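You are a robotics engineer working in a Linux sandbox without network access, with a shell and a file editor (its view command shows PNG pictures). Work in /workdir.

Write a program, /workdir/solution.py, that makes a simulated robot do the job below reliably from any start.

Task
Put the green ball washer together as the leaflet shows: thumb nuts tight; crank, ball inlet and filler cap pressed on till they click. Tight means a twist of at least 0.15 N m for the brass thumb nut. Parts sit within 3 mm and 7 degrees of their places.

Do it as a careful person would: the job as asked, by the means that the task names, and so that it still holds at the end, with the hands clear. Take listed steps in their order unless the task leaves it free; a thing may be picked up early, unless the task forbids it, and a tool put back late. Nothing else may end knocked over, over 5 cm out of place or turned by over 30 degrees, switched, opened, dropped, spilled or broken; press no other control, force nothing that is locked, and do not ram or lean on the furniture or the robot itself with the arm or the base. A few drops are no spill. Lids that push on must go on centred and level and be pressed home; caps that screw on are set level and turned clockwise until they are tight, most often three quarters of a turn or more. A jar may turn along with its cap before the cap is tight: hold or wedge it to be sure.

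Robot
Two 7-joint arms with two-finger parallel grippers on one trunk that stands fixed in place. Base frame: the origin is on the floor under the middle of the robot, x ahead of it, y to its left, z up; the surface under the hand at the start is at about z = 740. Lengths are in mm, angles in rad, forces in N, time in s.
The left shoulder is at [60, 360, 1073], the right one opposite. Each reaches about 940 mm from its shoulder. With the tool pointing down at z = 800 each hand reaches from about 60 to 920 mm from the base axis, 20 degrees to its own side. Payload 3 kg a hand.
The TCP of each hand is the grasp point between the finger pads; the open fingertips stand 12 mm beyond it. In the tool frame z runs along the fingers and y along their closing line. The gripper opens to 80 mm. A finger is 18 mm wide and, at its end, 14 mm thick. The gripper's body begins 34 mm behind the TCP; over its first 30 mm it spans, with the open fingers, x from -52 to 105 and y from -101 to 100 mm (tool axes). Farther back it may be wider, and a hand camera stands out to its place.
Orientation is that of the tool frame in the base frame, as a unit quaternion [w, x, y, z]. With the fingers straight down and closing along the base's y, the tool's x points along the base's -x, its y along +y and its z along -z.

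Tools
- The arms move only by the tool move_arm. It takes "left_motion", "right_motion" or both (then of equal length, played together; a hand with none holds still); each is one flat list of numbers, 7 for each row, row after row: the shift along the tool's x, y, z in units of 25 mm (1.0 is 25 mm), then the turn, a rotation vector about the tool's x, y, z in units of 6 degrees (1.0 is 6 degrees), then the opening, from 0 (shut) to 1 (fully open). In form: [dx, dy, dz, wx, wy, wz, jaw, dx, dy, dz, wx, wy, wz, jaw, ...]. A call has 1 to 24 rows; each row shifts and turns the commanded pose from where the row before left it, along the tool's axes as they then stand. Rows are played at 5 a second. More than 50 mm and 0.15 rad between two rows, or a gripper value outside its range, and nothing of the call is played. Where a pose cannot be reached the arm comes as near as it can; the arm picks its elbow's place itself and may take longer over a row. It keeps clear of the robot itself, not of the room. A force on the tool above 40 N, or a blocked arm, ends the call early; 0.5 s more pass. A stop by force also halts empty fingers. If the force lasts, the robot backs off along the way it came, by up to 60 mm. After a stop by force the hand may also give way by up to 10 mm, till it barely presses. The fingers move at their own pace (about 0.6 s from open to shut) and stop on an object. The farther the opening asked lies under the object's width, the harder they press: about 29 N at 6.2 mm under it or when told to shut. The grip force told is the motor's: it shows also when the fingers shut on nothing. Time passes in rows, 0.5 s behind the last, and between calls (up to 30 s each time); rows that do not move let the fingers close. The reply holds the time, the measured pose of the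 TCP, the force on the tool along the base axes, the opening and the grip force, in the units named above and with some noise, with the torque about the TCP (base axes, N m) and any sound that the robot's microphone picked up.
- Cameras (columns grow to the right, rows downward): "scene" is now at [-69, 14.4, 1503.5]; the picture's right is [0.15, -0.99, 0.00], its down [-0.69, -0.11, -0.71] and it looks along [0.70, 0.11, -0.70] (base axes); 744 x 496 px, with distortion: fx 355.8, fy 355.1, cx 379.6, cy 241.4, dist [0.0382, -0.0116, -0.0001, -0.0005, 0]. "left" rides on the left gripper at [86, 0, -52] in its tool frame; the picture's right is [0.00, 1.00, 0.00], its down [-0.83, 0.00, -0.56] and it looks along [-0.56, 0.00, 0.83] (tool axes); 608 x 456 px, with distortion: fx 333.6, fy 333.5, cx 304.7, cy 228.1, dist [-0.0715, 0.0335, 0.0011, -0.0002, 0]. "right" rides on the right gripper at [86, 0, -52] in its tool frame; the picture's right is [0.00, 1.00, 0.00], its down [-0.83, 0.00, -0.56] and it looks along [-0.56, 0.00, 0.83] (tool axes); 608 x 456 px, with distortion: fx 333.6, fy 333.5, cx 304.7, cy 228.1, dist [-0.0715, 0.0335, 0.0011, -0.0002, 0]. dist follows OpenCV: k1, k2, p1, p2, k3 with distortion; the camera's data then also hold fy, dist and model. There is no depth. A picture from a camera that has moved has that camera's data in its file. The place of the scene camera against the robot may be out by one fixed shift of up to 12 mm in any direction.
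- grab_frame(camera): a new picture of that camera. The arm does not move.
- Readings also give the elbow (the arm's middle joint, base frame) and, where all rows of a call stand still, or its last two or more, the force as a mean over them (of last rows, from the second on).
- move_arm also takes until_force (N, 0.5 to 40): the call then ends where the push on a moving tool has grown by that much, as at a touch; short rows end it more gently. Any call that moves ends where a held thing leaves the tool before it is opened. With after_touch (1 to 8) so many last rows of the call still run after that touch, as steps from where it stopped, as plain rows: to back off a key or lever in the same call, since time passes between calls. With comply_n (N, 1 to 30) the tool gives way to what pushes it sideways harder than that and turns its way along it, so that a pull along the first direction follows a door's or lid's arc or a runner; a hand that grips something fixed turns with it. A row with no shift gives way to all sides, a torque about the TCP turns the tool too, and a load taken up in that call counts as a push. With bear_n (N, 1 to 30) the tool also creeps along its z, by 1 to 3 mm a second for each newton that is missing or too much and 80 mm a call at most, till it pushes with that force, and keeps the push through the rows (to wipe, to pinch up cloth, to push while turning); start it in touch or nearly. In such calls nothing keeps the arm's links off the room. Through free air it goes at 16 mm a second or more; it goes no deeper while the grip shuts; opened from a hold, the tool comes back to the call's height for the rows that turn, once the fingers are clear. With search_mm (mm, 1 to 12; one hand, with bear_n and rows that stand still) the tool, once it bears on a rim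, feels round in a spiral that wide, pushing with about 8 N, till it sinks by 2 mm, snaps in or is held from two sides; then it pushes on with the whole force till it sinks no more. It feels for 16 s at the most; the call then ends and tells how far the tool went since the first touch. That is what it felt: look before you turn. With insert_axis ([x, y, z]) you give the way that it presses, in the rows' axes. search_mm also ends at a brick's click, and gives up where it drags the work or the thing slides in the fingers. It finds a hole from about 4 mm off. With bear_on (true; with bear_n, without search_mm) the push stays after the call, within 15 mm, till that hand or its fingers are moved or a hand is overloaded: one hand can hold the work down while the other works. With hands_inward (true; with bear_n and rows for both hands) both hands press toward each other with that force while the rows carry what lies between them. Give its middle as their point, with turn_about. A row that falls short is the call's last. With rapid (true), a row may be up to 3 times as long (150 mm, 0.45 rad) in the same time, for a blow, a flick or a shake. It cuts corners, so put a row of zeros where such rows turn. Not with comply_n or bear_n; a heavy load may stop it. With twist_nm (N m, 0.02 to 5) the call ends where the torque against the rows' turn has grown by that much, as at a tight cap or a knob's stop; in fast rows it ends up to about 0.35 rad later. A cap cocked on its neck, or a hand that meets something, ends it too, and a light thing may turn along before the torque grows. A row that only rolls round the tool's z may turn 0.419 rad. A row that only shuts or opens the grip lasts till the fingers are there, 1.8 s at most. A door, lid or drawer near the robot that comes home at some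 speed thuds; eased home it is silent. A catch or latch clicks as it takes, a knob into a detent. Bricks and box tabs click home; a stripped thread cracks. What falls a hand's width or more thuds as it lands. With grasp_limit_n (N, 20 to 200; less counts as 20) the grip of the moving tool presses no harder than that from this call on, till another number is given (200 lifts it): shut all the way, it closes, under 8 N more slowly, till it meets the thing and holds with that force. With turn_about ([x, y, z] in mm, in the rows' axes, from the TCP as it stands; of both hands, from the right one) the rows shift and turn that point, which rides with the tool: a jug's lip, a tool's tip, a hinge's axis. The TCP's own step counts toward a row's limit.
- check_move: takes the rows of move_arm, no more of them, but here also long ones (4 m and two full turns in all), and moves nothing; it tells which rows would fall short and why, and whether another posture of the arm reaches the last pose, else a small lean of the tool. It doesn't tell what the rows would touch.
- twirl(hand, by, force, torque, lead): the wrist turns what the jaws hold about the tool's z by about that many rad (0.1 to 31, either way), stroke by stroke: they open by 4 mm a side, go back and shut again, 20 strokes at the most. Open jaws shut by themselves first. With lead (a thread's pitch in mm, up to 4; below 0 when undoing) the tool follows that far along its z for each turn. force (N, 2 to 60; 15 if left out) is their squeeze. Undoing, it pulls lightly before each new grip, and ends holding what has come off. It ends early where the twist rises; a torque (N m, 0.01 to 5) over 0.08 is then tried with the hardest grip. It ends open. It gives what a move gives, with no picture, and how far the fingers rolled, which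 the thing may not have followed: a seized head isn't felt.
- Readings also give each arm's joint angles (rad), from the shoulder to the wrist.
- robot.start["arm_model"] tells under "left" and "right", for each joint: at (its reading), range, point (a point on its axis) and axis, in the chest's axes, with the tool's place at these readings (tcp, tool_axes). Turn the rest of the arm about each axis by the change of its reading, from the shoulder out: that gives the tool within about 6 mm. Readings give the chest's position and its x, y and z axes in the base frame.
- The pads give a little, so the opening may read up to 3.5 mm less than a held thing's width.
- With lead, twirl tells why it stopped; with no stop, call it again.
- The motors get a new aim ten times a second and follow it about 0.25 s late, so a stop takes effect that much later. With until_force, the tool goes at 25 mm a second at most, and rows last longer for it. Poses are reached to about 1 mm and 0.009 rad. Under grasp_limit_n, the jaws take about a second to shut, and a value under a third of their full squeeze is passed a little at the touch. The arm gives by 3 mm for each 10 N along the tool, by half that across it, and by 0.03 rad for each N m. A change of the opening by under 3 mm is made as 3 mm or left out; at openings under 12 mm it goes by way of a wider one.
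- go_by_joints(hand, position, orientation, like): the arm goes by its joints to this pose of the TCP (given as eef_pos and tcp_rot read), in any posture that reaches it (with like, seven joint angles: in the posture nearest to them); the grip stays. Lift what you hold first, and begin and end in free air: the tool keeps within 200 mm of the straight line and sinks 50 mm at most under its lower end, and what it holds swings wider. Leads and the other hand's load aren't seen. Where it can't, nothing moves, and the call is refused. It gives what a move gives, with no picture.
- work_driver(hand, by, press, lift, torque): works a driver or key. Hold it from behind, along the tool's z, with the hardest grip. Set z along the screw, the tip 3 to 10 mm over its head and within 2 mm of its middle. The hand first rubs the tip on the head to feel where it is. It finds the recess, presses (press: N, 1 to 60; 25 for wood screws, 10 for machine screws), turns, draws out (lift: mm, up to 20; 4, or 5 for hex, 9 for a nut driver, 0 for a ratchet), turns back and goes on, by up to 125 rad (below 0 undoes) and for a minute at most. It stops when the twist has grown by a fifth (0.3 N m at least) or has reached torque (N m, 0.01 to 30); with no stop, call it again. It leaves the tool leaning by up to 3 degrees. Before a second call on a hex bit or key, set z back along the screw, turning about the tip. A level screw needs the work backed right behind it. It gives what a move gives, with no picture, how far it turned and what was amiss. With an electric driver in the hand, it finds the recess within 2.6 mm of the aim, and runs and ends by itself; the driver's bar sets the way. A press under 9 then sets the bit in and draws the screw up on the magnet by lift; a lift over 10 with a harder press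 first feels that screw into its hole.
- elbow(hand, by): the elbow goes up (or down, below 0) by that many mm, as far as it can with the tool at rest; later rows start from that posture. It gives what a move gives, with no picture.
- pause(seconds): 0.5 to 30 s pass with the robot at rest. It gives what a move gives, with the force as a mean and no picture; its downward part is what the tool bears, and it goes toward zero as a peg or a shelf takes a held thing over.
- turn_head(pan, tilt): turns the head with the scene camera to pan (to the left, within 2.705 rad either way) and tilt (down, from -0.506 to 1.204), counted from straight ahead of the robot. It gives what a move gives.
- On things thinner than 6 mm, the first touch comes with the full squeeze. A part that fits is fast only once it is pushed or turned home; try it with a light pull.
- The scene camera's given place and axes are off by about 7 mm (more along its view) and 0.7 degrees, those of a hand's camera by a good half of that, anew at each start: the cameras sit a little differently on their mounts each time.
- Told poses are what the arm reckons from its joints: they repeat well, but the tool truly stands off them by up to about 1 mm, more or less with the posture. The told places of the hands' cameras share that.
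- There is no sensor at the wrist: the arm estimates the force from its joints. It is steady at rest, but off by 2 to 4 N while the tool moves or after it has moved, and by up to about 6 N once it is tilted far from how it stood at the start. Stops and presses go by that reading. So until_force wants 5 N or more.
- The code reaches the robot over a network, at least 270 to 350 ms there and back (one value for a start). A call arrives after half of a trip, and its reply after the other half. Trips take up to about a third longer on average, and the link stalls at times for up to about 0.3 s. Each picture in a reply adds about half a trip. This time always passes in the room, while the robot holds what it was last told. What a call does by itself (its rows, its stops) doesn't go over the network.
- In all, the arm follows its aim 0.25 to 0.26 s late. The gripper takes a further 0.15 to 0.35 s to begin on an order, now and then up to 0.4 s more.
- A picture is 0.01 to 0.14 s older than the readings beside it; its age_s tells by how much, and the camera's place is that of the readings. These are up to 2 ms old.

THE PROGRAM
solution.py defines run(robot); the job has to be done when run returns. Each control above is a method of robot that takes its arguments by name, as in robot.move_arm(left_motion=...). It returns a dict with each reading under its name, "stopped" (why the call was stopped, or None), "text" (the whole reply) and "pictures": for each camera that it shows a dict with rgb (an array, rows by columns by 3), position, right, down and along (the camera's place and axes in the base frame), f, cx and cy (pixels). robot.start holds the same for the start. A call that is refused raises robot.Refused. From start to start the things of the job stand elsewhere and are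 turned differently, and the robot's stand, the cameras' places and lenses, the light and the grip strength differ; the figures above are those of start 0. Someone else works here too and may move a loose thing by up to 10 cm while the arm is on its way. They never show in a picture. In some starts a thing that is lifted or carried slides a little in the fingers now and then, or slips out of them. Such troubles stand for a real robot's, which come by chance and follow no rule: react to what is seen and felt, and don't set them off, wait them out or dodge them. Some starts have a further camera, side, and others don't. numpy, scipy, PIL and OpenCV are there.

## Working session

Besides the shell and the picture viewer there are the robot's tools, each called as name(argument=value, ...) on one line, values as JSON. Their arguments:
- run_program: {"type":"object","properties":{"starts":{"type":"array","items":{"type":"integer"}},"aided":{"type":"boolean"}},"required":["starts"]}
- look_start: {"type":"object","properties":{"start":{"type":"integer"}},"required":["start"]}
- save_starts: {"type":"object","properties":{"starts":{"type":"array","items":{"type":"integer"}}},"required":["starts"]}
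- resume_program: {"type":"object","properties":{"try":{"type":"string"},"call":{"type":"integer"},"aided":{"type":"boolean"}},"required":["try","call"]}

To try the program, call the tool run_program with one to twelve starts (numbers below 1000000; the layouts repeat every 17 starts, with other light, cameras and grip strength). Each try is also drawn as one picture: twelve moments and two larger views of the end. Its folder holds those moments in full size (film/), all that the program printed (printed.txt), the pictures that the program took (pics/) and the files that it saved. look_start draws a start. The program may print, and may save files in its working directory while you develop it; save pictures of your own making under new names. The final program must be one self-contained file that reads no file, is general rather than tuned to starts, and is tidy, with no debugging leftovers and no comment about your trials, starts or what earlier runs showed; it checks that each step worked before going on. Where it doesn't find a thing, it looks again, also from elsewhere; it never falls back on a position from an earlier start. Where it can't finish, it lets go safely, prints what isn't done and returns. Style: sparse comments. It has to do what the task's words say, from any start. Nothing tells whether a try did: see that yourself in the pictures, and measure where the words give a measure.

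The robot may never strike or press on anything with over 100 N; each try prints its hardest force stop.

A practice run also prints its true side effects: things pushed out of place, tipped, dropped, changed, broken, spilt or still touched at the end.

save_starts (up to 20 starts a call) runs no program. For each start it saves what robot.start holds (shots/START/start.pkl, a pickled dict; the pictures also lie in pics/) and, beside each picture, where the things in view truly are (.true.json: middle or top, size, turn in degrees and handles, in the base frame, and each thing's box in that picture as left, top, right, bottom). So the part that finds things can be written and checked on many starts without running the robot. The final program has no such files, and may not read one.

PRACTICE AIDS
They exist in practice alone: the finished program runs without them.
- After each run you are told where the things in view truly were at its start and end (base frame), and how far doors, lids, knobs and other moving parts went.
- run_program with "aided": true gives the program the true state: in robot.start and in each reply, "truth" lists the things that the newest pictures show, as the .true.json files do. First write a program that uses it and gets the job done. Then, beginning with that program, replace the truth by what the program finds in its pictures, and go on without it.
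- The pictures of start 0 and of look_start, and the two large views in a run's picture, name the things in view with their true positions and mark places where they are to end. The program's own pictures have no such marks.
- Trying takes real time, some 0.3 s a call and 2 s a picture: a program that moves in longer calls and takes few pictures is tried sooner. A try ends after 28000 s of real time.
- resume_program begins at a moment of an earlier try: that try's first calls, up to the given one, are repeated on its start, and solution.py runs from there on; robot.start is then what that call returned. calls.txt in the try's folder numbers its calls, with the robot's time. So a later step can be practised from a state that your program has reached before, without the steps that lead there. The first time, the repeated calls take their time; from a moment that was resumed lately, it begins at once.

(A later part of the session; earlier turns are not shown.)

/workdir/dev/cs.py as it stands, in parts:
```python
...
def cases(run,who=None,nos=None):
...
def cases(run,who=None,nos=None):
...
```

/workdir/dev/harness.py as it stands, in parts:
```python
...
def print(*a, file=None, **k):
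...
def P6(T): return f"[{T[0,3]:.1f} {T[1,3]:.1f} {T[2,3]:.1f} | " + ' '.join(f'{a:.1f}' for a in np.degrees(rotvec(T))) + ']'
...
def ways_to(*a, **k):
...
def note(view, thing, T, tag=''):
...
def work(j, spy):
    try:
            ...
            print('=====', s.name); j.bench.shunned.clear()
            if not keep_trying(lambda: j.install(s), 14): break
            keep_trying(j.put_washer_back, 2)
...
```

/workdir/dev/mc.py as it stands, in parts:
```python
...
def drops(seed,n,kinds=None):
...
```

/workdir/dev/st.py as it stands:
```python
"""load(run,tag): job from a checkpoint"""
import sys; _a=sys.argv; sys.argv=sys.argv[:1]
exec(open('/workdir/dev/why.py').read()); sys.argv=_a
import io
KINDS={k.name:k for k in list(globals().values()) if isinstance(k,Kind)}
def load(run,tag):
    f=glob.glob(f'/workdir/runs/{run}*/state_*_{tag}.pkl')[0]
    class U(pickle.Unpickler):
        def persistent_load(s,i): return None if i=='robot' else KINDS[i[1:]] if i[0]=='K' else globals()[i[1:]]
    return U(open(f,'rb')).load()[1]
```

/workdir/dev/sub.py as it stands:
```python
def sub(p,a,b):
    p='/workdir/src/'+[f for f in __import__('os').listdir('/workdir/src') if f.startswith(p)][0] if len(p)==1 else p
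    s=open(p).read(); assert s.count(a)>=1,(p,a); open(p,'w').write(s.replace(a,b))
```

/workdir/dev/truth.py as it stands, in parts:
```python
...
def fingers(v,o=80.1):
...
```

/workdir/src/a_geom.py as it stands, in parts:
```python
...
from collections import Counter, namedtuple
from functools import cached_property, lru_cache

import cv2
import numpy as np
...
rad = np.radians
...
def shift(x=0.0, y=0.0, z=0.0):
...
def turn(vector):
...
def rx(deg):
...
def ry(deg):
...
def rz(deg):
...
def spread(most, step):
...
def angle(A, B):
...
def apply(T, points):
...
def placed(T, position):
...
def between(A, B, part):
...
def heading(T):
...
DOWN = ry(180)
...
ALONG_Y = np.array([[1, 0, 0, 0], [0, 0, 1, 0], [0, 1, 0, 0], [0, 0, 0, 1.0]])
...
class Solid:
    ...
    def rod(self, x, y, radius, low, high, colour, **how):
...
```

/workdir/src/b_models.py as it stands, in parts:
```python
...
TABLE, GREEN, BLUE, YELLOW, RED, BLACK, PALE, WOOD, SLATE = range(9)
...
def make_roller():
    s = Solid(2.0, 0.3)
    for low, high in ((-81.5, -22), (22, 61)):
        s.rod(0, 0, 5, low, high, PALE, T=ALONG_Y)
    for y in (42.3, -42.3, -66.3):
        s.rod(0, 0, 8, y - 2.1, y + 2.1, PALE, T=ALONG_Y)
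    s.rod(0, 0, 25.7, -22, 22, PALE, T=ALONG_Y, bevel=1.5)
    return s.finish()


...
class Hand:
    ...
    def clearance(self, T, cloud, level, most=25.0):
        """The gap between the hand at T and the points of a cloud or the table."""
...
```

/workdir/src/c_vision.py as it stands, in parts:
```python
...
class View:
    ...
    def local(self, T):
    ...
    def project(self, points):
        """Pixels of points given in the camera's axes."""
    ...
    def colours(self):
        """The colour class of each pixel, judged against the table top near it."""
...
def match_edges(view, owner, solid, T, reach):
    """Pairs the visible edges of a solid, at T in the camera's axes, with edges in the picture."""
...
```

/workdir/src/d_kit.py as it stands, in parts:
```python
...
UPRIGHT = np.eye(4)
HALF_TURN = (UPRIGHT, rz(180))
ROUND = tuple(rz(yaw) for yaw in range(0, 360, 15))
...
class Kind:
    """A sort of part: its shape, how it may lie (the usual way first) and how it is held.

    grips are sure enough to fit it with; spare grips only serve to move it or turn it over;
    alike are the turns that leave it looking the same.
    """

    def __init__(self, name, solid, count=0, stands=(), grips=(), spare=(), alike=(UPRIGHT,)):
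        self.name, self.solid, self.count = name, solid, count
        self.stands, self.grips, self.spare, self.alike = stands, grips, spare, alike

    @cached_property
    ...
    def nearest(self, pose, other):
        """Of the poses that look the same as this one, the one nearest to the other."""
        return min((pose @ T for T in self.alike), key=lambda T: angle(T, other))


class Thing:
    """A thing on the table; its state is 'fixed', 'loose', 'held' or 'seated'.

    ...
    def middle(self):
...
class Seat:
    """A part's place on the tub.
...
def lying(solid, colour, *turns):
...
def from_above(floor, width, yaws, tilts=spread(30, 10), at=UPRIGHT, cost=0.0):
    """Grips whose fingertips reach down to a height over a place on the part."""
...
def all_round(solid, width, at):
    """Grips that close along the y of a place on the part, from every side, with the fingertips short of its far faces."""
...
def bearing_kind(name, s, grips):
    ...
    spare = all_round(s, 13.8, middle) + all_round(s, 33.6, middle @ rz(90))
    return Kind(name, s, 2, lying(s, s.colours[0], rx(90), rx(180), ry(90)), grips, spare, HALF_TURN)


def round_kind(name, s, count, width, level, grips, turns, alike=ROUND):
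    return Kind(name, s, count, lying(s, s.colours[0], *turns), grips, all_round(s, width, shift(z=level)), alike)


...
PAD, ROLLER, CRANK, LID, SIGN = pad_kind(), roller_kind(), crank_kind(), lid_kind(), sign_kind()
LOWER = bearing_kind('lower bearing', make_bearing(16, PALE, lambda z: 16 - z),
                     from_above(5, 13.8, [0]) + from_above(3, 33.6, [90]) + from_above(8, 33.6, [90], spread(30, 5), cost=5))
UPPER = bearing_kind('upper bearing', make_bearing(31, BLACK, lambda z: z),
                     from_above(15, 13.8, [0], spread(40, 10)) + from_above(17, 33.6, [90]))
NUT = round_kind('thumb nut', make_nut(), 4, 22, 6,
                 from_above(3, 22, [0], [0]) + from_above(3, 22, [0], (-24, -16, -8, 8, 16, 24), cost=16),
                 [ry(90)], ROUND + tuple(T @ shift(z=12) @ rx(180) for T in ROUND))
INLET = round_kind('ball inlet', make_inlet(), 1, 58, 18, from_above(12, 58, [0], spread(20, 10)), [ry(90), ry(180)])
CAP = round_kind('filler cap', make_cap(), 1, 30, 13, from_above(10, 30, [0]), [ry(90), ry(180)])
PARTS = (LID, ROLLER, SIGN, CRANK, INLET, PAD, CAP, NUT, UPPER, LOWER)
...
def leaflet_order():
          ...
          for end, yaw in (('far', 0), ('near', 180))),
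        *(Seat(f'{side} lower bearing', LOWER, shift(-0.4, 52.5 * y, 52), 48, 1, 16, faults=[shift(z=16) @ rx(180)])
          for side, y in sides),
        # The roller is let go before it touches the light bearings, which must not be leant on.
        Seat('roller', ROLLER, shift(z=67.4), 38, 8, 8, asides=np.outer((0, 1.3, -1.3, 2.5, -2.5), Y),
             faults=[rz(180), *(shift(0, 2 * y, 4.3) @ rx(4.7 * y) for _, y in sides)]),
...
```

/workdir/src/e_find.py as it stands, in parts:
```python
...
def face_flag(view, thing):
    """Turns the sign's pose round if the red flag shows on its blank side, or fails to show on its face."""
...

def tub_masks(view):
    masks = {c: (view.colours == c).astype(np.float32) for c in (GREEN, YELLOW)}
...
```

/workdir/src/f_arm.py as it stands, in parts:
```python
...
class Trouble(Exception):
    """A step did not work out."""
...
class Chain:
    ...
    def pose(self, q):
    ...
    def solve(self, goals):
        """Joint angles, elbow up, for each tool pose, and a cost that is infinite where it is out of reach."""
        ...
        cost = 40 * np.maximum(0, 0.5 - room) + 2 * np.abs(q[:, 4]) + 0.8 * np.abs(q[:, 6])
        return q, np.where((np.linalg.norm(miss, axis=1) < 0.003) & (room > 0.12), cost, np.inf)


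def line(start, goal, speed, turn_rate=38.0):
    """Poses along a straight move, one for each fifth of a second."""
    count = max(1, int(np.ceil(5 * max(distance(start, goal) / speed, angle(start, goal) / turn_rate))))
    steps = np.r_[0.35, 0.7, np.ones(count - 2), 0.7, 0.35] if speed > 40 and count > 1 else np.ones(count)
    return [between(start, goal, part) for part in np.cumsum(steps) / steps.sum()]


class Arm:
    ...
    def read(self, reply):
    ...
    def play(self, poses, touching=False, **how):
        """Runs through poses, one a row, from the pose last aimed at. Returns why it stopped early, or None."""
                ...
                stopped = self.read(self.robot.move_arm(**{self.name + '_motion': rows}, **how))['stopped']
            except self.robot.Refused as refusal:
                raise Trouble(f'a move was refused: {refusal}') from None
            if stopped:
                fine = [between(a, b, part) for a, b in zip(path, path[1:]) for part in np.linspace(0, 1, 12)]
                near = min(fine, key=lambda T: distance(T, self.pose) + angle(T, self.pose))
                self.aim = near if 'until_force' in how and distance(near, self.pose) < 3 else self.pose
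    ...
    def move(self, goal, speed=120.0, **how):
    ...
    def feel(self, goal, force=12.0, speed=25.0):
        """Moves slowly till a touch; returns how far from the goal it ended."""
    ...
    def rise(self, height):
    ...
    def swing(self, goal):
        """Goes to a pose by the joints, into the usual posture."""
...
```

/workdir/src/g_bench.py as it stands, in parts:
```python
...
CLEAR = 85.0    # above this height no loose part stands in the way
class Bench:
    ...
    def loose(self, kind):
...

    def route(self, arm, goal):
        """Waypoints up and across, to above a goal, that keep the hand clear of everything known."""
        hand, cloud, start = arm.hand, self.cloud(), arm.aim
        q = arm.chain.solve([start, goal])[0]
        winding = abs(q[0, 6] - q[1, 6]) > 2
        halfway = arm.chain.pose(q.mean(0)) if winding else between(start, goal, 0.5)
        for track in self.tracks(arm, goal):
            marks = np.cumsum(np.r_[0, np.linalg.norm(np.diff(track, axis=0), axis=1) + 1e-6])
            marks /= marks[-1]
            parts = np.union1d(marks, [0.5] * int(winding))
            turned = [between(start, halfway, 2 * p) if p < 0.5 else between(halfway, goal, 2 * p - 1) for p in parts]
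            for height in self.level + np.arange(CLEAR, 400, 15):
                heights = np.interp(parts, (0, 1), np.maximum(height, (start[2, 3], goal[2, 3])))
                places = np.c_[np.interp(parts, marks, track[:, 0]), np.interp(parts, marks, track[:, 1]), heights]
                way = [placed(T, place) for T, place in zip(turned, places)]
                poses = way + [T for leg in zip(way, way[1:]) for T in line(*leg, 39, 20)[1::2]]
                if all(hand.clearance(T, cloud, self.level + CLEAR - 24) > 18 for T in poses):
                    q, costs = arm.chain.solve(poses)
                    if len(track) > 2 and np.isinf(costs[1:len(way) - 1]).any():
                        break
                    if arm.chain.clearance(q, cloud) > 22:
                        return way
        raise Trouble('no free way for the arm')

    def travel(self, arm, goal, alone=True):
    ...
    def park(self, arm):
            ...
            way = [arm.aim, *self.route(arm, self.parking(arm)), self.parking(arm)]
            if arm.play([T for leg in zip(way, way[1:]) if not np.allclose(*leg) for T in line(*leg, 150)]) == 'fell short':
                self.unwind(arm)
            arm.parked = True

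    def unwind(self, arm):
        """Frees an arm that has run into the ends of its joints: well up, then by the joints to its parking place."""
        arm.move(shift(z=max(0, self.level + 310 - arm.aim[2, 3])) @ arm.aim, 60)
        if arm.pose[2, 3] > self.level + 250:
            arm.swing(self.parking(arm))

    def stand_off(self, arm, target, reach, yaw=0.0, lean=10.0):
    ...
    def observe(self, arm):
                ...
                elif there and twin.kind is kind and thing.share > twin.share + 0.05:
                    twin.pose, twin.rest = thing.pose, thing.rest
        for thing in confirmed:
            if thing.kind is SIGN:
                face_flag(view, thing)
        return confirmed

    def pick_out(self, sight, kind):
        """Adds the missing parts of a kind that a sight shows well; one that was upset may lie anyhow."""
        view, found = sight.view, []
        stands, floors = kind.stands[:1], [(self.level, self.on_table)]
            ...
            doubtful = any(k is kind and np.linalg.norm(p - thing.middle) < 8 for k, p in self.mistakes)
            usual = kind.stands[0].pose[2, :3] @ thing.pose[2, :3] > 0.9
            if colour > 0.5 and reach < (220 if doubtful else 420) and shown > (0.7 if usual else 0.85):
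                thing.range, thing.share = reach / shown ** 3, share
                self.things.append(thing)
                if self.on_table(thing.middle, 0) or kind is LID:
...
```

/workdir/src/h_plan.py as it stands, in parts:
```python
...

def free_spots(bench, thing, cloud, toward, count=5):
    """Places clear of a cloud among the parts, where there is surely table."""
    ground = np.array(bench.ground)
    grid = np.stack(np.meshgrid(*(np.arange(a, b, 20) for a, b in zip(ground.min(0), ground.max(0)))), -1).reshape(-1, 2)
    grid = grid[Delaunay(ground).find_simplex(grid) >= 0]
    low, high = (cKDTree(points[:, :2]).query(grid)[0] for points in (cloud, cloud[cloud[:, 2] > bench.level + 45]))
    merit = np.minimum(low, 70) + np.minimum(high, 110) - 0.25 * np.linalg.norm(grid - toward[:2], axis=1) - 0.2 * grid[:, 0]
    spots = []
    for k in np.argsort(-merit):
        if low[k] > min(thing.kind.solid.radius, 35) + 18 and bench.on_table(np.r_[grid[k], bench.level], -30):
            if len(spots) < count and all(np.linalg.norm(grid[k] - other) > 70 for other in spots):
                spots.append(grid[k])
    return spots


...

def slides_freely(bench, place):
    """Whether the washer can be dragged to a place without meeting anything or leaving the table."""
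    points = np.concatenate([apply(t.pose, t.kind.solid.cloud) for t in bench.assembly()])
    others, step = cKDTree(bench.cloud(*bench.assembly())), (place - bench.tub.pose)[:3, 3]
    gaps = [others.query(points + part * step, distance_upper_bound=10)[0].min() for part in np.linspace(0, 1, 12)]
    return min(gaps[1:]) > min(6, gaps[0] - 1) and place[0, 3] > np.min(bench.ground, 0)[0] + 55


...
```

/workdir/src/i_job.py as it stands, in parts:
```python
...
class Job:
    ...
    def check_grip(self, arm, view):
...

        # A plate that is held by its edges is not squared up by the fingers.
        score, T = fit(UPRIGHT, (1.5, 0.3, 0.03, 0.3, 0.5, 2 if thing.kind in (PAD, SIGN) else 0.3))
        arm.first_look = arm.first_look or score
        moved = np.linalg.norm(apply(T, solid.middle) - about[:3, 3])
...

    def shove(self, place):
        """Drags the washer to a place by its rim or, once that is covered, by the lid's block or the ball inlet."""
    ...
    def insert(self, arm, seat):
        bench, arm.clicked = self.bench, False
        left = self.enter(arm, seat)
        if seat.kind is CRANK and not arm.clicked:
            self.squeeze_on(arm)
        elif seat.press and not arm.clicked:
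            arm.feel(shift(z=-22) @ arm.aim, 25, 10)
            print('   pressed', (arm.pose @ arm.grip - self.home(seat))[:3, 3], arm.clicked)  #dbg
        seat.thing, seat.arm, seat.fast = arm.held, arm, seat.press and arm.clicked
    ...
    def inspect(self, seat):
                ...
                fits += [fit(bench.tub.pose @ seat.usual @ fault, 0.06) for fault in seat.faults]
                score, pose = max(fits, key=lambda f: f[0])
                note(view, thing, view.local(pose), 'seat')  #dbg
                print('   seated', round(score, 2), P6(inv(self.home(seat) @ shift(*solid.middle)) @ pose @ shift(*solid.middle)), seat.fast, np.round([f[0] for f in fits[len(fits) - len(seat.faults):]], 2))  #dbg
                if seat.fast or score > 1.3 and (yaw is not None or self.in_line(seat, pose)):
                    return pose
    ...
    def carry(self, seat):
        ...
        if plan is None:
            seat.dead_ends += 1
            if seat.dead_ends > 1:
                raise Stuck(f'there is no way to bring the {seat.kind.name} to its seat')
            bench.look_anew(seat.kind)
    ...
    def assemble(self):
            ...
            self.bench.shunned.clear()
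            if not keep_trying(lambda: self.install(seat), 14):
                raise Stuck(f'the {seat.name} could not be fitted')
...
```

```bash
cd /workdir; grep -n "#19[0-9] \|#2[0-4][0-9] \|^PLAN\|^Trouble" runs/034_start149/log.txt | grep -v " pic " | sed -n '/#19[0-9] /,$p' | cut -d: -f2- | sed 's/, / /g; s/  */ /g; s/ move / /' | cut -c1-260 | head -70
```

```text
 #190 613s r n1 [553.6 -105.1 755.2] F[-1.4 0.7 3.1] o14.0 g40.0 q3 0.0 
 #191 616s r n12 [553.7 -105.1 864.9] F[-0.1 -0.3 -1.1] o14.0 g40.0 q3 0.1 
 #192 620s r n13 [641.5 -193.1 857.1] F[-0.9 0.2 1.3] o14.0 g39.7 q3 0.5 
 #194 625s r n19 [640.9 -192.5 764.6] F[0.4 -0.1 1.7] o14.0 g39.6 q3 0.5 {'until_force': 10} 
 #195 627s r n4 [641.1 -192.2 763.7] F[1.0 1.7 2.7] o14.0 g39.7 q3 0.5 {'until_force': 6} stopped in row 4 (right hand): TOUCH
 #196 628s r n1 [641.1 -192.1 763.7] F[1.0 1.9 2.7] o26.0 g0.1 q3 0.5 
 #197 631s r n11 [640.5 -192.3 848.6] F[1.7 0.5 1.2] o26.0 g0.0 q3 0.6 
PLAN left lower bearing 5.4s cost 30.4 left w13.8 STOPOVER tool [630.4 -182.2 760.1 | -13.0 -31.3 -43.7] -> [814.4 233.9 758.6 | -55.8 23.1 125.3]
 #198 642s r n24 [430.1 -470.6 1020.0] F[-0.4 0.4 -0.5] o26.0 g0.1 q3 0.3 
 #199 648s l n23 [630.6 -181.8 840.5] F[-1.2 1.3 0.7] o26.0 g0.0 q3 -0.2 
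 #201 651s l n1 [633.1 -183.5 840.7] F[-1.4 1.1 0.0] o26.0 g0.1 q3 -0.2 
 #202 655s l n17 [634.0 -184.3 759.5] F[-2.0 -0.9 2.2] o26.0 g0.0 q3 -0.1 {'until_force': 10} 
 #203 656s l n1 [633.8 -184.3 759.6] F[-1.4 -1.4 2.1] o14.0 g40.5 q3 -0.1 
 #204 660s l n12 [633.6 -183.7 865.9] F[-0.9 0.6 -1.1] o14.0 g40.3 q3 -0.3 
 #205 666s l n24 [655.2 162.5 884.7] F[-0.7 0.2 -1.9] o14.0 g40.3 q3 -0.0 
 #206 668s l n9 [814.2 234.1 885.3] F[-1.3 0.0 -0.5] o14.0 g40.0 q3 -0.1 
 #207 670s l n7 [814.4 233.5 853.5] F[0.8 -0.9 0.1] o14.0 g39.8 q3 -0.1 {'until_force': 12.0} 
 #209 676s l n19 [814.7 234.8 762.0] F[-0.6 0.5 0.9] o14.0 g40.0 q3 -0.0 {'until_force': 10} 
 #210 677s l n4 [814.6 234.9 758.1] F[-1.3 0.1 1.3] o14.0 g39.7 q3 -0.0 {'until_force': 6} 
 #211 679s l n1 [814.5 234.6 758.2] F[-1.4 0.9 1.4] o26.0 g0.1 q3 -0.0 
 #212 682s l n11 [814.3 234.3 842.5] F[0.0 0.5 -2.4] o26.0 g0.0 q3 -0.1 
PLAN left lower bearing 1.4s cost 2.8 left w13.8 tool [815.9 232.4 756.9 | -0.0 -0.0 -45.0] -> [719.6 102.7 808.9 | 0.0 -0.0 0.1]
 #213 686s l n24 [812.9 234.2 844.6] F[1.2 0.9 -1.7] o26.0 g0.0 q3 -0.0 left hand out of reach approached as far as the arm can: row 9 (row 9: joint 7 at its end (1 is at the shoulder); short by 2.0 mm and 0.07 rad)
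 #214 688s l n20 [812.3 234.7 850.5] F[2.0 0.7 -2.5] o26.0 g0.0 q3 0.1 left hand out of reach approached as far as the arm can: row 2 (row 2: joint 7 at its end (1 is at the shoulder); short by 6.0 mm and 0.0 rad)
 #215 693s l n24 [815.7 233.5 844.3] F[-1.3 0.8 -0.6] o26.0 g0.0 q3 -0.1 
 #216 697s l n13 [817.1 232.0 841.1] F[-0.6 2.5 1.1] o26.0 g0.0 q3 -0.1 
PLAN left lower bearing 39.9s cost 60.1 left w13.8 STOPOVER tool [815.5 233.7 756.2 | -55.8 23.1 125.2] -> [630.4 -182.2 762.0 | -13.0 -31.3 -43.7]
 #218 733s l n24 [815.7 232.8 840.8] F[-0.1 0.3 -2.1] o26.0 g0.1 q3 0.0 
 #219 734s l n2 [815.7 233.3 840.8] F[0.2 0.0 -2.5] o26.0 g0.0 q3 0.1 
 #221 736s l n1 [816.6 233.1 840.9] F[0.0 1.0 -2.1] o26.0 g0.1 q3 0.1 
 #222 740s l n17 [816.3 232.7 758.4] F[1.0 -0.2 -2.6] o26.0 g0.0 q3 0.1 {'until_force': 10} 
 #223 742s l n5 [816.7 232.9 754.1] F[0.5 -0.3 -2.8] o26.0 g0.0 q3 0.1 {'until_force': 6} 
 #224 743s l n1 [816.7 232.8 754.1] F[0.5 -0.3 -2.8] o14.0 g39.6 q3 0.1 
 #225 747s l n12 [815.8 233.2 865.5] F[-0.3 1.4 -4.1] o14.0 g40.1 q3 0.0 
 #226 753s l n24 [608.9 20.3 885.1] F[0.9 0.1 -0.4] o14.0 g39.9 q3 0.1 left hand out of reach approached as far as the arm can: row 24 (row 24: joint 5 7 at its end (1 is at the shoulder); short by 22.0 mm and 0.122 rad)
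 #227 757s l n16 [609.6 21.1 1050.1] F[-0.7 -0.5 -2.3] o14.0 g40.1 q3 0.4 
Trouble: a was refused: it found no way there; nothing moved.
 #228 758s l n24 [608.8 25.8 1046.8] F[0.9 -1.7 -2.4] o14.0 g40.2 q3 0.4 left hand out of reach approached as far as the arm can: row 2 (row 2: joint 5 6 7 at its end (1 is at the shoulder); short by 7.0 mm and 0.07 rad)
 #229 760s l n1 [608.8 25.8 1050.1] F[0.8 -1.5 -2.6] o14.0 g40.2 q3 0.4 
Trouble: a was refused: it found no way there; nothing moved.
 #230 761s l n24 [609.0 26.7 1049.6] F[0.4 -1.4 -2.6] o14.0 g40.4 q3 0.4 left hand out of reach approached as far as the arm can: row 1 (row 1: joint 5 6 7 at its end (1 is at the shoulder); short by 3.0 mm and 0.035 rad)
 #231 762s l n1 [609.0 26.8 1049.6] F[0.5 -1.3 -2.7] o14.0 g39.6 q3 0.4 
Trouble: a was refused: it found no way there; nothing moved.
 #232 764s l n24 [609.2 26.7 1049.7] F[1.0 -1.4 -2.6] o14.0 g40.4 q3 0.4 left hand out of reach approached as far as the arm can: row 1 (row 1: joint 5 6 7 at its end (1 is at the shoulder); short by 3.0 mm and 0.035 rad)
 #233 765s l n1 [609.1 26.8 1049.7] F[1.1 -1.4 -2.5] o14.0 g39.5 q3 0.4 
Trouble: a was refused: it found no way there; nothing moved.
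 #234 766s l n24 [610.4 28.5 1050.0] F[0.4 -1.5 -1.1] o14.0 g40.4 q3 0.4 left hand out of reach approached as far as the arm can: row 1 (row 1: joint 5 6 7 at its end (1 is at the shoulder); short by 3.0 mm and 0.052 rad)
 #235 767s l n1 [610.4 28.4 1050.1] F[0.5 -1.4 -0.9] o14.0 g39.6 q3 0.4 
Trouble: a was refused: it found no way there; nothing moved.
 #236 769s l n24 [610.5 29.4 1049.9] F[0.5 -1.9 -0.7] o14.0 g39.6 q3 0.4 left hand out of reach approached as far as the arm can: row 1 (row 1: joint 5 6 7 at its end (1 is at the shoulder); short by 3.0 mm and 0.052 rad)
 #237 770s l n1 [610.5 29.5 1049.9] F[0.4 -1.8 -0.7] o14.0 g40.4 q3 0.4 
Trouble: a was refused: it found no way there; nothing moved.
 #238 771s l n24 [611.2 31.0 1049.3] F[0.2 -0.7 0.0] o14.0 g40.2 q3 0.4 left hand out of reach approached as far as the arm can: row 1 (row 1: joint 5 6 7 at its end (1 is at the shoulder); short by 3.0 mm and 0.052 rad)
 #239 772s l n1 [611.4 31.4 1050.4] F[0.4 -0.8 -0.3] o14.0 g40.5 q3 0.4 
Trouble: a was refused: it found no way there; nothing moved.
 #240 778s l n24 [612.0 33.0 951.8] F[0.6 1.2 0.7] o14.0 g40.3 q3 0.3 {'until_force': 6} left hand out of reach approached as far as the arm can: row 21 (row 21: joint 5 7 at its end (1 is at the shoulder); short by 6.0 mm and 0.017 rad)
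 #241 783s l n24 [612.1 33.4 854.5] F[0.7 0.5 -2.8] o14.0 g39.7 q3 0.2 {'until_force': 6} stopped in row 22 (left hand): TOUCH
 #242 784s l n1 [612.1 33.4 854.9] F[0.7 0.5 -2.7] o26.0 g0.0 q3 0.2 
 #243 788s l n11 [612.4 34.2 939.8] F[-1.9 -0.6 -1.3] o26.0 g0.0 q3 0.3 
 #244 789s l n22 [609.9 43.2 941.4] F[-0.2 0.4 -1.2] o26.0 g0.2 q3 0.3 left hand out of reach approached as far as the arm can: row 2 (row 2: joint 5 7 at its end (1 is at the shoulder); short by 18.0 mm and 0.07 rad)
 #245 792s l n12 [609.7 42.5 1050.4] F[0.5 0.0 -2.0] o26.0 g0.1 q3 0.5 
 #246 798s go_b l n0 [429.6 470.3 1019.7] F[1.1 1.1 1.0] M[-0.19 0.15 0.02] o26.0 g0.0 q3 -0.0 
```

```bash
cd /workdir; export OMP_NUM_THREADS=1 OPENBLAS_NUM_THREADS=1; cat > /tmp/a.py <<'E'
exec(open('/workdir/dev/cs.py').read())
for st,no,who,job,arm,seat in cases('034_start149',['observe'],[200,208,217,220]):
    print(no,arm.name,arm.joints.round(2),P6(arm.pose@DOWN),'mine',arm.chain.solve([arm.pose])[0][0].round(2))
print(arm.chain.limits.round(2).tolist())
b=job.bench
arm.aim=shift(z=110)@shift(816,233,755)@turn(rad(np.array([-55.8,23.1,125.2])))@DOWN
goal=shift(630.4,-182.2,857)@turn(rad(np.array([-13,-31.3,-43.7])))@DOWN
way=b.route(arm,goal); P=[T for leg in zip(way,way[1:]) for T in line(*leg,170)]
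q,c=arm.chain.solve(P)
for T,a,cc in list(zip(P,q,c))[::2]: print(P6(T@DOWN),a.round(2),round(cc,1))
E
python3 /tmp/a.py
```

```text
200 left [ 1.    0.9  -0.23  1.54  0.68  0.18 -0.52] [631 -182 840|-13 -31 -43] mine [ 0.77  0.87  0.    1.59  0.07  0.11 -0.09]
208 left [ 0.22  0.8  -0.1   1.58  1.55  0.5   1.2 ] [814 234 854|-56 23 125] mine [0.15 0.8  0.   1.58 1.5  0.46 1.2 ]
217 left [ 0.26  0.99 -0.15  1.13  0.15  1.03 -0.68] [817 232 841|-0 -0 -45] mine [ 0.17  0.99  0.    1.13  0.    1.02 -0.62]
220 left [0.11 0.83 0.05 1.56 1.48 0.44 1.18] [816 233 841|-56 23 125] mine [0.15 0.83 0.   1.56 1.51 0.46 1.18]
[[-2.86, 2.86], [-1.73, 1.73], [-2.86, 2.86], [0.48, 3.04], [-2.86, 2.86], [-0.58, 3.12], [-3.65, 2.08]]
[813 227 915|-56 22 123] [0.16 0.68 0.   1.63 1.37 0.47 1.29] 3.8
[800 198 915|-54 17 111] [0.2  0.66 0.   1.66 1.38 0.46 1.08] 3.6
[785 163 915|-53 11 97] [0.25 0.64 0.   1.69 1.38 0.45 0.86] 3.5
[769 129 915|-50 6 83] [0.31 0.63 0.   1.71 1.36 0.44 0.65] 3.2
[754 94 915|-48 0 68] [0.36 0.62 0.   1.73 1.32 0.41 0.47] 3.0
[739 60 915|-45 -4 54] [0.42 0.62 0.   1.73 1.27 0.38 0.3 ] 2.8
[723 25 915|-41 -9 40] [0.48 0.62 0.   1.74 1.19 0.35 0.16] 2.5
[708 -9 915|-37 -13 26] [0.54 0.62 0.   1.74 1.09 0.31 0.04] 2.2
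[692 -44 915|-33 -17 12] [ 0.6   0.63  0.    1.73  0.96  0.27 -0.05] 2.0
[677 -78 915|-29 -21 -2] [ 0.65  0.65  0.    1.72  0.79  0.24 -0.11] 1.7
[662 -112 915|-24 -25 -16] [ 0.7   0.67  0.    1.71  0.58  0.21 -0.12] 1.3
[646 -147 915|-19 -28 -30] [ 0.73  0.69  0.    1.68  0.33  0.2  -0.11] 0.7
[633 -176 915|-14 -31 -41] [ 0.76  0.72  0.    1.64  0.11  0.2  -0.08] 0.3
```

```bash
cd /workdir; export OMP_NUM_THREADS=1 OPENBLAS_NUM_THREADS=1; cat > /tmp/e.py <<'E'
exec(open('/workdir/dev/sub.py').read())
# roller
sub('b',"""    for low, high in ((-81.5, -22), (22, 61)):
        s.rod(0, 0, 5, low, high, PALE, T=ALONG_Y)
    for y in (42.3, -42.3, -66.3):
        s.rod(0, 0, 8, y - 2.1, y + 2.1, PALE, T=ALONG_Y)
    s.rod(0, 0, 25.7, -22, 22, PALE, T=ALONG_Y, bevel=1.5)
""","""    for low, high in ((-80.7, -21.7), (21.7, 61)):
        s.rod(0, 0, 4.95, low, high, PALE, T=ALONG_Y)
    for y in (42.2, -42.2, -65.9):
        s.rod(0, 0, 7.95, y - 2.05, y + 2.05, PALE, T=ALONG_Y)
    s.rod(0, 0, 25.8, -21.7, 21.7, PALE, T=ALONG_Y, bevel=0.5)
""")
sub('d',"""        # The roller is let go before it touches the light bearings, which must not be leant on.
        Seat('roller', ROLLER, shift(z=67.4), 38, 8, 8, asides""","""        Seat('roller', ROLLER, shift(z=67.4), 38, 1, asides""")
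sub('i',"""        # A plate that is held by its edges is not squared up by the fingers.
        score, T = fit(UPRIGHT, (1.5, 0.3, 0.03, 0.3, 0.5, 2 if thing.kind in (PAD, SIGN) else 0.3))
""","""        # The heavy roller sags in the fingers, and a plate that is held by its edges is not squared up by them.
        sag, skew = 1.5 if thing.kind is ROLLER else 0.03, 2 if thing.kind in (PAD, SIGN) else 0.3
        score, T = fit(UPRIGHT, (1.5, 0.3, sag, 0.3, 0.5, skew))
""")
# flips
sub('d',"""    alike are the turns that leave it looking the same.
    \"\"\"

    def __init__(self, name, solid, count=0, stands=(), grips=(), spare=(), alike=(UPRIGHT,)):
        self.name, self.solid, self.count = name, solid, count
        self.stands, self.grips, self.spare, self.alike = stands, grips, spare, alike
""","""    alike are the turns that make no difference; a two-faced part looks much the same upside down.
    \"\"\"

    def __init__(self, name, solid, count=0, stands=(), grips=(), spare=(), alike=(UPRIGHT,), two_faced=False):
        self.name, self.solid, self.count, self.two_faced = name, solid, count, two_faced
        self.stands, self.grips, self.spare, self.alike = stands, grips, spare, alike
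        self.flip = shift(*solid.middle) @ rx(180) @ shift(*-solid.middle)
""")
sub('d',"""        return min((pose @ T for T in self.alike), key=lambda T: angle(T, other))
""","""        return min((pose @ T for T in self.alike), key=lambda T: angle(T, other))

    def same_way_up(self, pose, other):
        return pose @ self.flip if self.two_faced and pose[:3, 2] @ other[:3, 2] < -0.3 else pose
""")
sub('d',"grips, spare, HALF_TURN)","grips, spare, HALF_TURN, True)")
sub('d',"""def round_kind(name, s, count, width, level, grips, turns, alike=ROUND):
    return Kind(name, s, count, lying(s, s.colours[0], *turns), grips, all_round(s, width, shift(z=level)), alike)
""","""def round_kind(name, s, count, width, level, grips, two_faced=False):
    return Kind(name, s, count, lying(s, s.colours[0], ry(90), ry(180)), grips, all_round(s, width, shift(z=level)), ROUND, two_faced)
""")
sub('d',"""cost=16),
                 [ry(90)], ROUND + tuple(T @ shift(z=12) @ rx(180) for T in ROUND))""","""cost=16), True)""")
sub('d',"spread(20, 10)), [ry(90), ry(180)])","spread(20, 10)))")
sub('d',"from_above(10, 30, [0]), [ry(90), ry(180)])","from_above(10, 30, [0]))")
sub('d',"""        *(Seat(f'{side} lower bearing', LOWER, shift(-0.4, 52.5 * y, 52), 48, 1, 16, faults=[shift(z=16) @ rx(180)])
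          for side, y in sides),""","""        *(Seat(f'{side} lower bearing', LOWER, shift(-0.4, 52.5 * y, 52), 48, 1, 16) for side, y in sides),""")
sub('e',"""def tub_masks(view):""","""def face_groove(view, thing, pose):
    \"\"\"A bearing's pose, turned over if the edges of its groove clearly show on the other side.\"\"\"
    support, total = [], 1
    for T in (view.local(pose), view.local(pose @ thing.kind.flip)):
        points, found, normals, clear, weight = match_edges(view, thing, thing.kind.solid, T, 2)
        miss = ((view.project(apply(T, points)) - found) * normals).sum(1)
        support.append(weight @ (2 * np.minimum(1, 2 * clear) * (np.abs(miss) < 1) - 1))
        total = max(total, weight.sum())
    print('     groove', round((support[0] - support[1]) / total, 2))  #dbg
    return pose @ thing.kind.flip if support[1] - support[0] > 0.055 * total else pose


def tub_masks(view):""")
sub('g',"""                    twin.pose, twin.rest = thing.pose, thing.rest
        for thing in confirmed:
            if thing.kind is SIGN:
                face_flag(view, thing)
""","""                    twin.pose, twin.rest = thing.pose, thing.rest
                elif twin.kind is kind:
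                    twin.pose = kind.same_way_up(twin.pose, thing.pose)
        for thing in confirmed:
            if thing.kind is SIGN:
                face_flag(view, thing)
            if thing.kind in {LOWER, UPPER} & self.upset:
                thing.pose = face_groove(view, thing, thing.pose)
""")
sub('g',"""                thing.range, thing.share = reach / shown ** 3, share
""","""                thing.pose, thing.range, thing.share = kind.same_way_up(thing.pose, UPRIGHT), reach / shown ** 3, share
""")
sub('g',"""            usual = kind.stands[0].pose[2, :3] @ thing.pose[2, :3] > 0.9
""","""            usual = kind.stands[0].pose[2, :3] @ kind.same_way_up(thing.pose, UPRIGHT)[2, :3] > 0.9
""")
sub('i',"""                score, pose = max(fits, key=lambda f: f[0])
                note(""","""                score, pose = max(fits, key=lambda f: f[0])
                if seat.kind is UPPER and UPPER in bench.upset:
                    pose = face_groove(view, thing, pose)
                note(""")
sub('i',"""        left = self.enter(arm, seat)
        if seat.kind is CRANK""","""        left = self.enter(arm, seat)
        if seat.kind is NUT and left < 2.5:
            arm.rise(seat.entry + 10)
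            arm.grip, arm.origin = arm.grip @ NUT.flip, arm.origin._replace(pose=arm.origin.pose @ NUT.flip)
            raise Trouble('the thumb nut finds no thread, so it is upside down')
        if seat.kind is CRANK""")
sub('i',"lambda: self.install(seat), 14)","lambda: self.install(seat), 24)")
# routes
sub('g',"""    def route(self, arm, goal):
        \"\"\"Waypoints up and across, to above a goal, that keep the hand clear of everything known.\"\"\"
        hand, cloud, start = arm.hand, self.cloud(), arm.aim
        q = arm.chain.solve([start, goal])[0]
        winding = abs(q[0, 6] - q[1, 6]) > 2
        halfway = arm.chain.pose(q.mean(0)) if winding else between(start, goal, 0.5)
        for track in self.tracks(arm, goal):
            marks = np.cumsum(np.r_[0, np.linalg.norm(np.diff(track, axis=0), axis=1) + 1e-6])
            marks /= marks[-1]
            parts = np.union1d(marks, [0.5] * int(winding))
            turned = [between(start, halfway, 2 * p) if p < 0.5 else between(halfway, goal, 2 * p - 1) for p in parts]
            for height in self.level + np.arange(CLEAR, 400, 15):
                heights = np.interp(parts, (0, 1), np.maximum(height, (start[2, 3], goal[2, 3])))
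                places = np.c_[np.interp(parts, marks, track[:, 0]), np.interp(parts, marks, track[:, 1]), heights]
                way = [placed(T, place) for T, place in zip(turned, places)]
                poses = way + [T for leg in zip(way, way[1:]) for T in line(*leg, 39, 20)[1::2]]
                if all(hand.clearance(T, cloud, self.level + CLEAR - 24) > 18 for T in poses):
                    q, costs = arm.chain.solve(poses)
                    if len(track) > 2 and np.isinf(costs[1:len(way) - 1]).any():
                        break
                    if arm.chain.clearance(q, cloud) > 22:
                        return way
        raise Trouble('no free way for the arm')
""","""    def route(self, arm, goal):
        \"\"\"Waypoints up and across, to above a goal, that keep the hand clear of everything known and suit the joints.\"\"\"
        hand, cloud, ends, rough = arm.hand, self.cloud(), (arm.aim[2, 3], goal[2, 3]), []
        for track, turns in product(self.tracks(arm, goal), arm.chain.turnings(arm.aim, goal)):
            for height in self.level + np.arange(CLEAR, 400, 15):
                way = waypoints(track, np.maximum(height, ends), turns)
                poses = way[:1] + [T for leg in zip(way, way[1:]) for T in line(*leg, 39, 20)[::-2][::-1]]
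                if all(hand.clearance(T, cloud, self.level + CLEAR - 24) > 18 for T in poses):
                    q, costs = arm.chain.solve(poses)
                    if arm.chain.clearance(q, cloud) > 22:
                        strain = np.isinf(costs[1:-1]).sum() + 4 * (np.abs(np.diff(q, axis=0)) > 0.7).sum()
                        if not strain:
                            return way
                        rough.append((strain, way))
                        break
        if not rough:
            raise Trouble('no free way for the arm')
        print('   ROUGH', [r[0] for r in rough])  #dbg
        return min(rough, key=lambda entry: entry[0])[1]
""")
sub('a',"from functools import cached_property, lru_cache\n","from functools import cached_property, lru_cache\nfrom itertools import product\n")
sub('f',"""def line(start, goal, speed""","""def waypoints(track, heights, turns):
    \"\"\"Poses along a track over the table, going from one height to another and evenly through some orientations.\"\"\"
    marks = np.cumsum(np.r_[0, np.linalg.norm(np.diff(track, axis=0), axis=1) + 1e-6])
    marks, poses = marks / marks[-1], []
    for part in np.union1d(marks, np.linspace(0, 1, len(turns))):
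        k = min(int(part * (len(turns) - 1)), len(turns) - 2)
        place = [*(np.interp(part, marks, values) for values in track.T), np.interp(part, (0, 1), heights)]
        poses.append(placed(between(turns[k], turns[k + 1], part * (len(turns) - 1) - k), place))
    return poses


def line(start, goal, speed""")
sub('f',"""        return q, np.where((np.linalg.norm(miss, axis=1) < 0.003) & (room > 0.12), cost, np.inf)
""","""        return q, np.where((np.linalg.norm(miss, axis=1) < 0.003) & (room > 0.12), cost, np.inf)

    def turnings(self, start, goal):
        \"\"\"Ways to turn the hand from one pose to another: straight, as the joints would, or by way of pointing down.\"\"\"
        def halfway(poses):
            return self.pose(self.solve(poses)[0].mean(0))

        plumb = [placed(rz(heading(T @ DOWN)) @ DOWN, T[:3, 3]) for T in (start, goal)]
        return [[start, goal], [start, halfway([start, goal]), goal], [start, plumb[0], halfway(plumb), plumb[1], goal]]
""")
sub('f',"""        \"\"\"Goes to a pose by the joints, into the usual posture.\"\"\"""","""        \"\"\"Goes to a pose by the joints, into the usual posture; tells whether a way was found.\"\"\"""")
sub('f',"""        except self.robot.Refused as refusal:
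            raise Trouble(f'a move was refused: {refusal}') from None
        self.aim = self.pose

    def set_jaw""","""        except self.robot.Refused:
            return False
        self.aim = self.pose
        return True

    def set_jaw""")
sub('g',"""well up, then by the joints to its parking place.\"\"\"""","""well up, then by the joints into the usual posture.\"\"\"""")
sub('g',"""        if arm.pose[2, 3] > self.level + 250:
            arm.swing(self.parking(arm))
""","""        goals = [between(self.parking(arm), shift(*arm.pose[:3, 3]) @ DOWN, part) @ rz(yaw) for yaw in (0, 60, -60) for part in (0, 0.5, 1)]
        if arm.pose[2, 3] < self.level + 250 or not any(arm.swing(goal) for goal in goals):
            raise Trouble('the arm is at the ends of its joints')
""")
sub('g',"""            if arm.play([T for leg in zip(way, way[1:]) if not np.allclose(*leg) for T in line(*leg, 150)]) == 'fell short':
                self.unwind(arm)
            arm.parked = True
""","""            if arm.play([T for leg in zip(way, way[1:]) if not np.allclose(*leg) for T in line(*leg, 150)]) == 'fell short':
                self.unwind(arm)
                arm.move(self.parking(arm))
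            arm.parked = True
""")
# drag
sub('h',"""def free_spots(bench, thing, cloud, toward, count=5):
    \"\"\"Places clear of a cloud among the parts, where there is surely table.\"\"\"
    ground = np.array(bench.ground)
    grid = np.stack(np.meshgrid(*(np.arange(a, b, 20) for a, b in zip(ground.min(0), ground.max(0)))), -1).reshape(-1, 2)
    grid = grid[Delaunay(ground).find_simplex(grid) >= 0]
    low, high = (cKDTree(points[:, :2]).query(grid)[0] for points in (cloud, cloud[cloud[:, 2] > bench.level + 45]))
    merit = np.minimum(low, 70) + np.minimum(high, 110) - 0.25 * np.linalg.norm(grid - toward[:2], axis=1) - 0.2 * grid[:, 0]
    spots = []
    for k in np.argsort(-merit):
        if low[k] > min(thing.kind.solid.radius, 35) + 18 and bench.on_table(np.r_[grid[k], bench.level], -30):
            if len(spots) < count and all(np.linalg.norm(grid[k] - other) > 70 for other in spots):
                spots.append(grid[k])
    return spots
""","""def open_places(bench, cloud, toward, room):
    \"\"\"Places among the parts, where there is surely table, with room from a cloud; the most open and handy first.\"\"\"
    ground = np.array(bench.ground)
    grid = np.stack(np.meshgrid(*(np.arange(a, b, 20) for a, b in zip(ground.min(0), ground.max(0)))), -1).reshape(-1, 2)
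    grid = grid[Delaunay(ground).find_simplex(grid) >= 0]
    low, high = (cKDTree(points[:, :2]).query(grid)[0] for points in (cloud, cloud[cloud[:, 2] > bench.level + 45]))
    merit = np.minimum(low, 70) + np.minimum(high, 110) - 0.25 * np.linalg.norm(grid - toward[:2], axis=1) - 0.2 * grid[:, 0]
    return [np.r_[grid[k], bench.level] for k in np.argsort(-merit) if low[k] > room]


def free_spots(bench, thing, cloud, toward, count=5):
    spots = []
    for place in open_places(bench, cloud, toward, min(thing.kind.solid.radius, 35) + 18):
        if len(spots) < count and bench.on_table(place, -30) and all(np.linalg.norm(place[:2] - other) > 70 for other in spots):
            spots.append(place[:2])
    return spots
""")
sub('h',"""def slides_freely(bench, place):
    \"\"\"Whether the washer can be dragged to a place without meeting anything or leaving the table.\"\"\"
    points = np.concatenate([apply(t.pose, t.kind.solid.cloud) for t in bench.assembly()])
    others, step = cKDTree(bench.cloud(*bench.assembly())), (place - bench.tub.pose)[:3, 3]
    gaps = [others.query(points + part * step, distance_upper_bound=10)[0].min() for part in np.linspace(0, 1, 12)]
    return min(gaps[1:]) > min(6, gaps[0] - 1) and place[0, 3] > np.min(bench.ground, 0)[0] + 55
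""","""def passes(points, step, others):
    \"\"\"Whether points can be slid by a step without meeting the others.\"\"\"
    gaps = [others.query(points + part * step, distance_upper_bound=10)[0].min() for part in np.linspace(0, 1, 12)]
    return min(gaps[1:]) > min(6, gaps[0] - 1)


def way_out(bench, thing):
    \"\"\"For a part that no hand can grip: an arm, the pose of its shut fingers on the part, and the step to drag it by.\"\"\"
    cloud, body = bench.cloud(thing), apply(thing.pose, thing.kind.solid.cloud)
    top, others = body[body[:, 2] > body[:, 2].max() - 1].mean(0), cKDTree(cloud)
    grips = from_above(0, 0, range(0, 360, 20), spread(48, 12), shift(*top))
    grips = [grip for grip in grips if room_for(bench, shift(z=0.5) @ grip.pose, 0, cloud)[1] > 2]
    for place in open_places(bench, cloud, top, 15) if grips else ():
        step = (place - top) * (1, 1, 0)
        if 30 < np.linalg.norm(step) < 160 and passes(body, step, others):
            moves = [shift(*part * step) for part in np.linspace(0, 1, 8)]
            ways = []
            for arm in bench.arms:
                q, costs = arm.chain.solve([move @ grip.pose for grip in grips for move in (shift(z=70), moves[0], moves[-1])])
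                ways += zip(costs.reshape(-1, 3).max(1) + [grip.cost for grip in grips], q.reshape(-1, 3, 7), [arm] * len(grips), grips)
            for cost, q, arm, grip in sorted(ways, key=lambda way: way[0]):
                if (cost < 30 and np.ptp(q, axis=0).max() < 1 and arm.chain.clearance(q, cloud) > 12
                        and all(room_for(bench, move @ grip.pose, 0, cloud)[1] > 2 for move in moves)):
                    return arm, grip.pose, step
    return None


def slides_freely(bench, place):
    \"\"\"Whether the washer can be dragged to a place without meeting anything or leaving the table.\"\"\"
    points = np.concatenate([apply(t.pose, t.kind.solid.cloud) for t in bench.assembly()])
    others, step = cKDTree(bench.cloud(*bench.assembly())), (place - bench.tub.pose)[:3, 3]
    return passes(points, step, others) and place[0, 3] > np.min(bench.ground, 0)[0] + 55
""")
sub('h',"room_for(bench, shift(z=0.5) @ grip.pose, 0, cloud)","room_for(bench, grip.pose, 0, cloud)")
sub('i',"""    def shove(self, place):""","""    def drag_out(self, thing):
        \"\"\"Slides a part out of a tight corner under the fingertips; tells whether there was a way to.\"\"\"
        way = way_out(self.bench, thing)
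        if way is None:
            return False
        arm, tool, step = way
        print('DRAG', arm.name, P6(tool @ DOWN), step)  #dbg
        arm.jaw = 0
        self.bench.travel(arm, shift(z=8) @ tool)
        arm.feel(shift(z=-4) @ tool, 6, 5)
        start = arm.pose
        arm.feel(shift(z=-1.5) @ arm.aim, 15, 5)
        arm.feel(shift(*step) @ arm.aim, 20)
        thing.pose = shift(*(arm.pose - start)[:2, 3]) @ thing.pose
        arm.rise(CLEAR)
        return True

    def shove(self, place):""")
sub('i',"""            seat.dead_ends += 1
            if seat.dead_ends > 1:
                raise""","""            seat.dead_ends += 1
            if seat.dead_ends > 5 or seat.dead_ends > 1 and not any(self.drag_out(thing) for thing in bench.loose(seat.kind)):
                raise""")
E
python3 /tmp/e.py; sed -i 's/j.install(s), 14)/j.install(s), 24)/; s/.STOPOVER., .SHOVE./&, "DRAG", "ROUGH"/' dev/harness.py; python3 dev/build.py; cat dev/build.py; cat > /tmp/a.py <<'E'
exec(open('/workdir/dev/mc.py').read())
for st,job,seat,t in drops(1,260):
    b=job.bench; k=t.kind
    if t.middle[0]<800 and k is not SIGN: continue
    if not ways_to(b,k,t.pose,b.cloud(t),[*k.grips,*k.spare,*k.skewed]):
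        o=[st,k.name,t.middle.round(),t.pose[2,:3].round()]; t0=time.time()
        for n in range(3):
            w=way_out(b,t)
            if w is None: o.append('NONE'); break
            t.pose=shift(*w[2])@t.pose; o+= [w[0].name[0],w[2].round()[:2]]
            if ways_to(b,k,t.pose,b.cloud(t),[*k.grips,*k.spare,*k.skewed]): o.append('ok'); break
        print(*o,f'{time.time()-t0:.0f}s',flush=True)
E
time python3 /tmp/a.py
```

```text
2473 lines
"""build.py [final] | [extra.py ...] [state.pkl]"""
import sys,glob,base64
src='\n\n'.join(open(f).read().strip('\n')+'\n' for f in sorted(glob.glob('/workdir/src/*.py')))
if sys.argv[1:]==['final']: src='\n'.join(l for l in src.split('\n') if not l.endswith('#dbg'))
else:
    src+='\n\n'+open('/workdir/dev/harness.py').read()
    for a in sys.argv[1:]:
        src+='\n\n'+(f"STATE = globals().get('STATE', []) + [{base64.b64encode(open(a,'rb').read())!r}]\n" if a.endswith('.pkl') else open(a).read())
open('/workdir/solution.py','w').write(src); compile(src,'solution.py','exec'); print(len(src.split('\n')),'lines')
154 brush pad [894. 388. 750.] [-1.  0.  0.] NONE 1s
130 brush pad [857. 103. 750.] [1. 0. 0.] NONE 1s
131 brush pad [874. 216. 750.] [-1.  0.  0.] NONE 1s
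145 sign [928. 493. 742.] [-1.  0.  0.] NONE 0s
140 thumb nut [812. -48. 752.] [-1.  0.  0.] NONE 2s
131 lower bearing [920.  32. 758.] [-1.  0.  0.] NONE 1s
156 sign [946. 309. 742.] [-1.  0.  0.] NONE 1s
138 lower bearing [901. -73. 757.] [-1.  0.  0.] NONE 1s
133 lower bearing [819.  36. 748.] [0. 1. 0.] NONE 1s
140 roller [ 974. -173.  767.] [0. 0. 1.] NONE 0s
131 sign [951. 418. 743.] [1. 0. 0.] NONE 1s
149 brush pad [877.  94. 770.] [0. 0. 1.] NONE 2s
153 sign [727. 418. 743.] [1. 0. 0.] l [-37.   3.] ok 1s
140 roller [ 958. -229.  767.] [0. 0. 1.] NONE 1s
158 brush pad [859.  74. 749.] [1. 0. 0.] NONE 1s
154 brush pad [963. 397. 750.] [-1.  0.  0.] NONE 0s
131 lower bearing [870.  45. 749.] [0. 0. 1.] NONE 2s
131 lower bearing [898.  -7. 749.] [ 0.  0. -1.] NONE 1s
138 lower bearing [857. -13. 749.] [ 0.  0. -1.] NONE 1s
154 brush pad [913. 410. 750.] [1. 0. 0.] NONE 1s
145 roller [965.  20. 766.] [0. 0. 1.] NONE 0s
130 lower bearing [853. -46. 749.] [0. 0. 1.] NONE 1s
131 lower bearing [885.   3. 749.] [ 0.  0. -1.] NONE 2s
133 sign [849. 493. 743.] [1. 0. 0.] l [ -77. -104.] ok 1s
138 sign [956. 515. 743.] [1. 0. 0.] NONE 0s
138 sign [951. 463. 743.] [-1.  0.  0.] NONE 1s
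131 lower bearing [887.  53. 749.] [ 0.  0. -1.] NONE 1s
138 sign [939. 340. 743.] [-1.  0.  0.] l [-94. -68.] ok 1s
real	1m9.984s
user	1m8.653s
sys	0m0.173s
```

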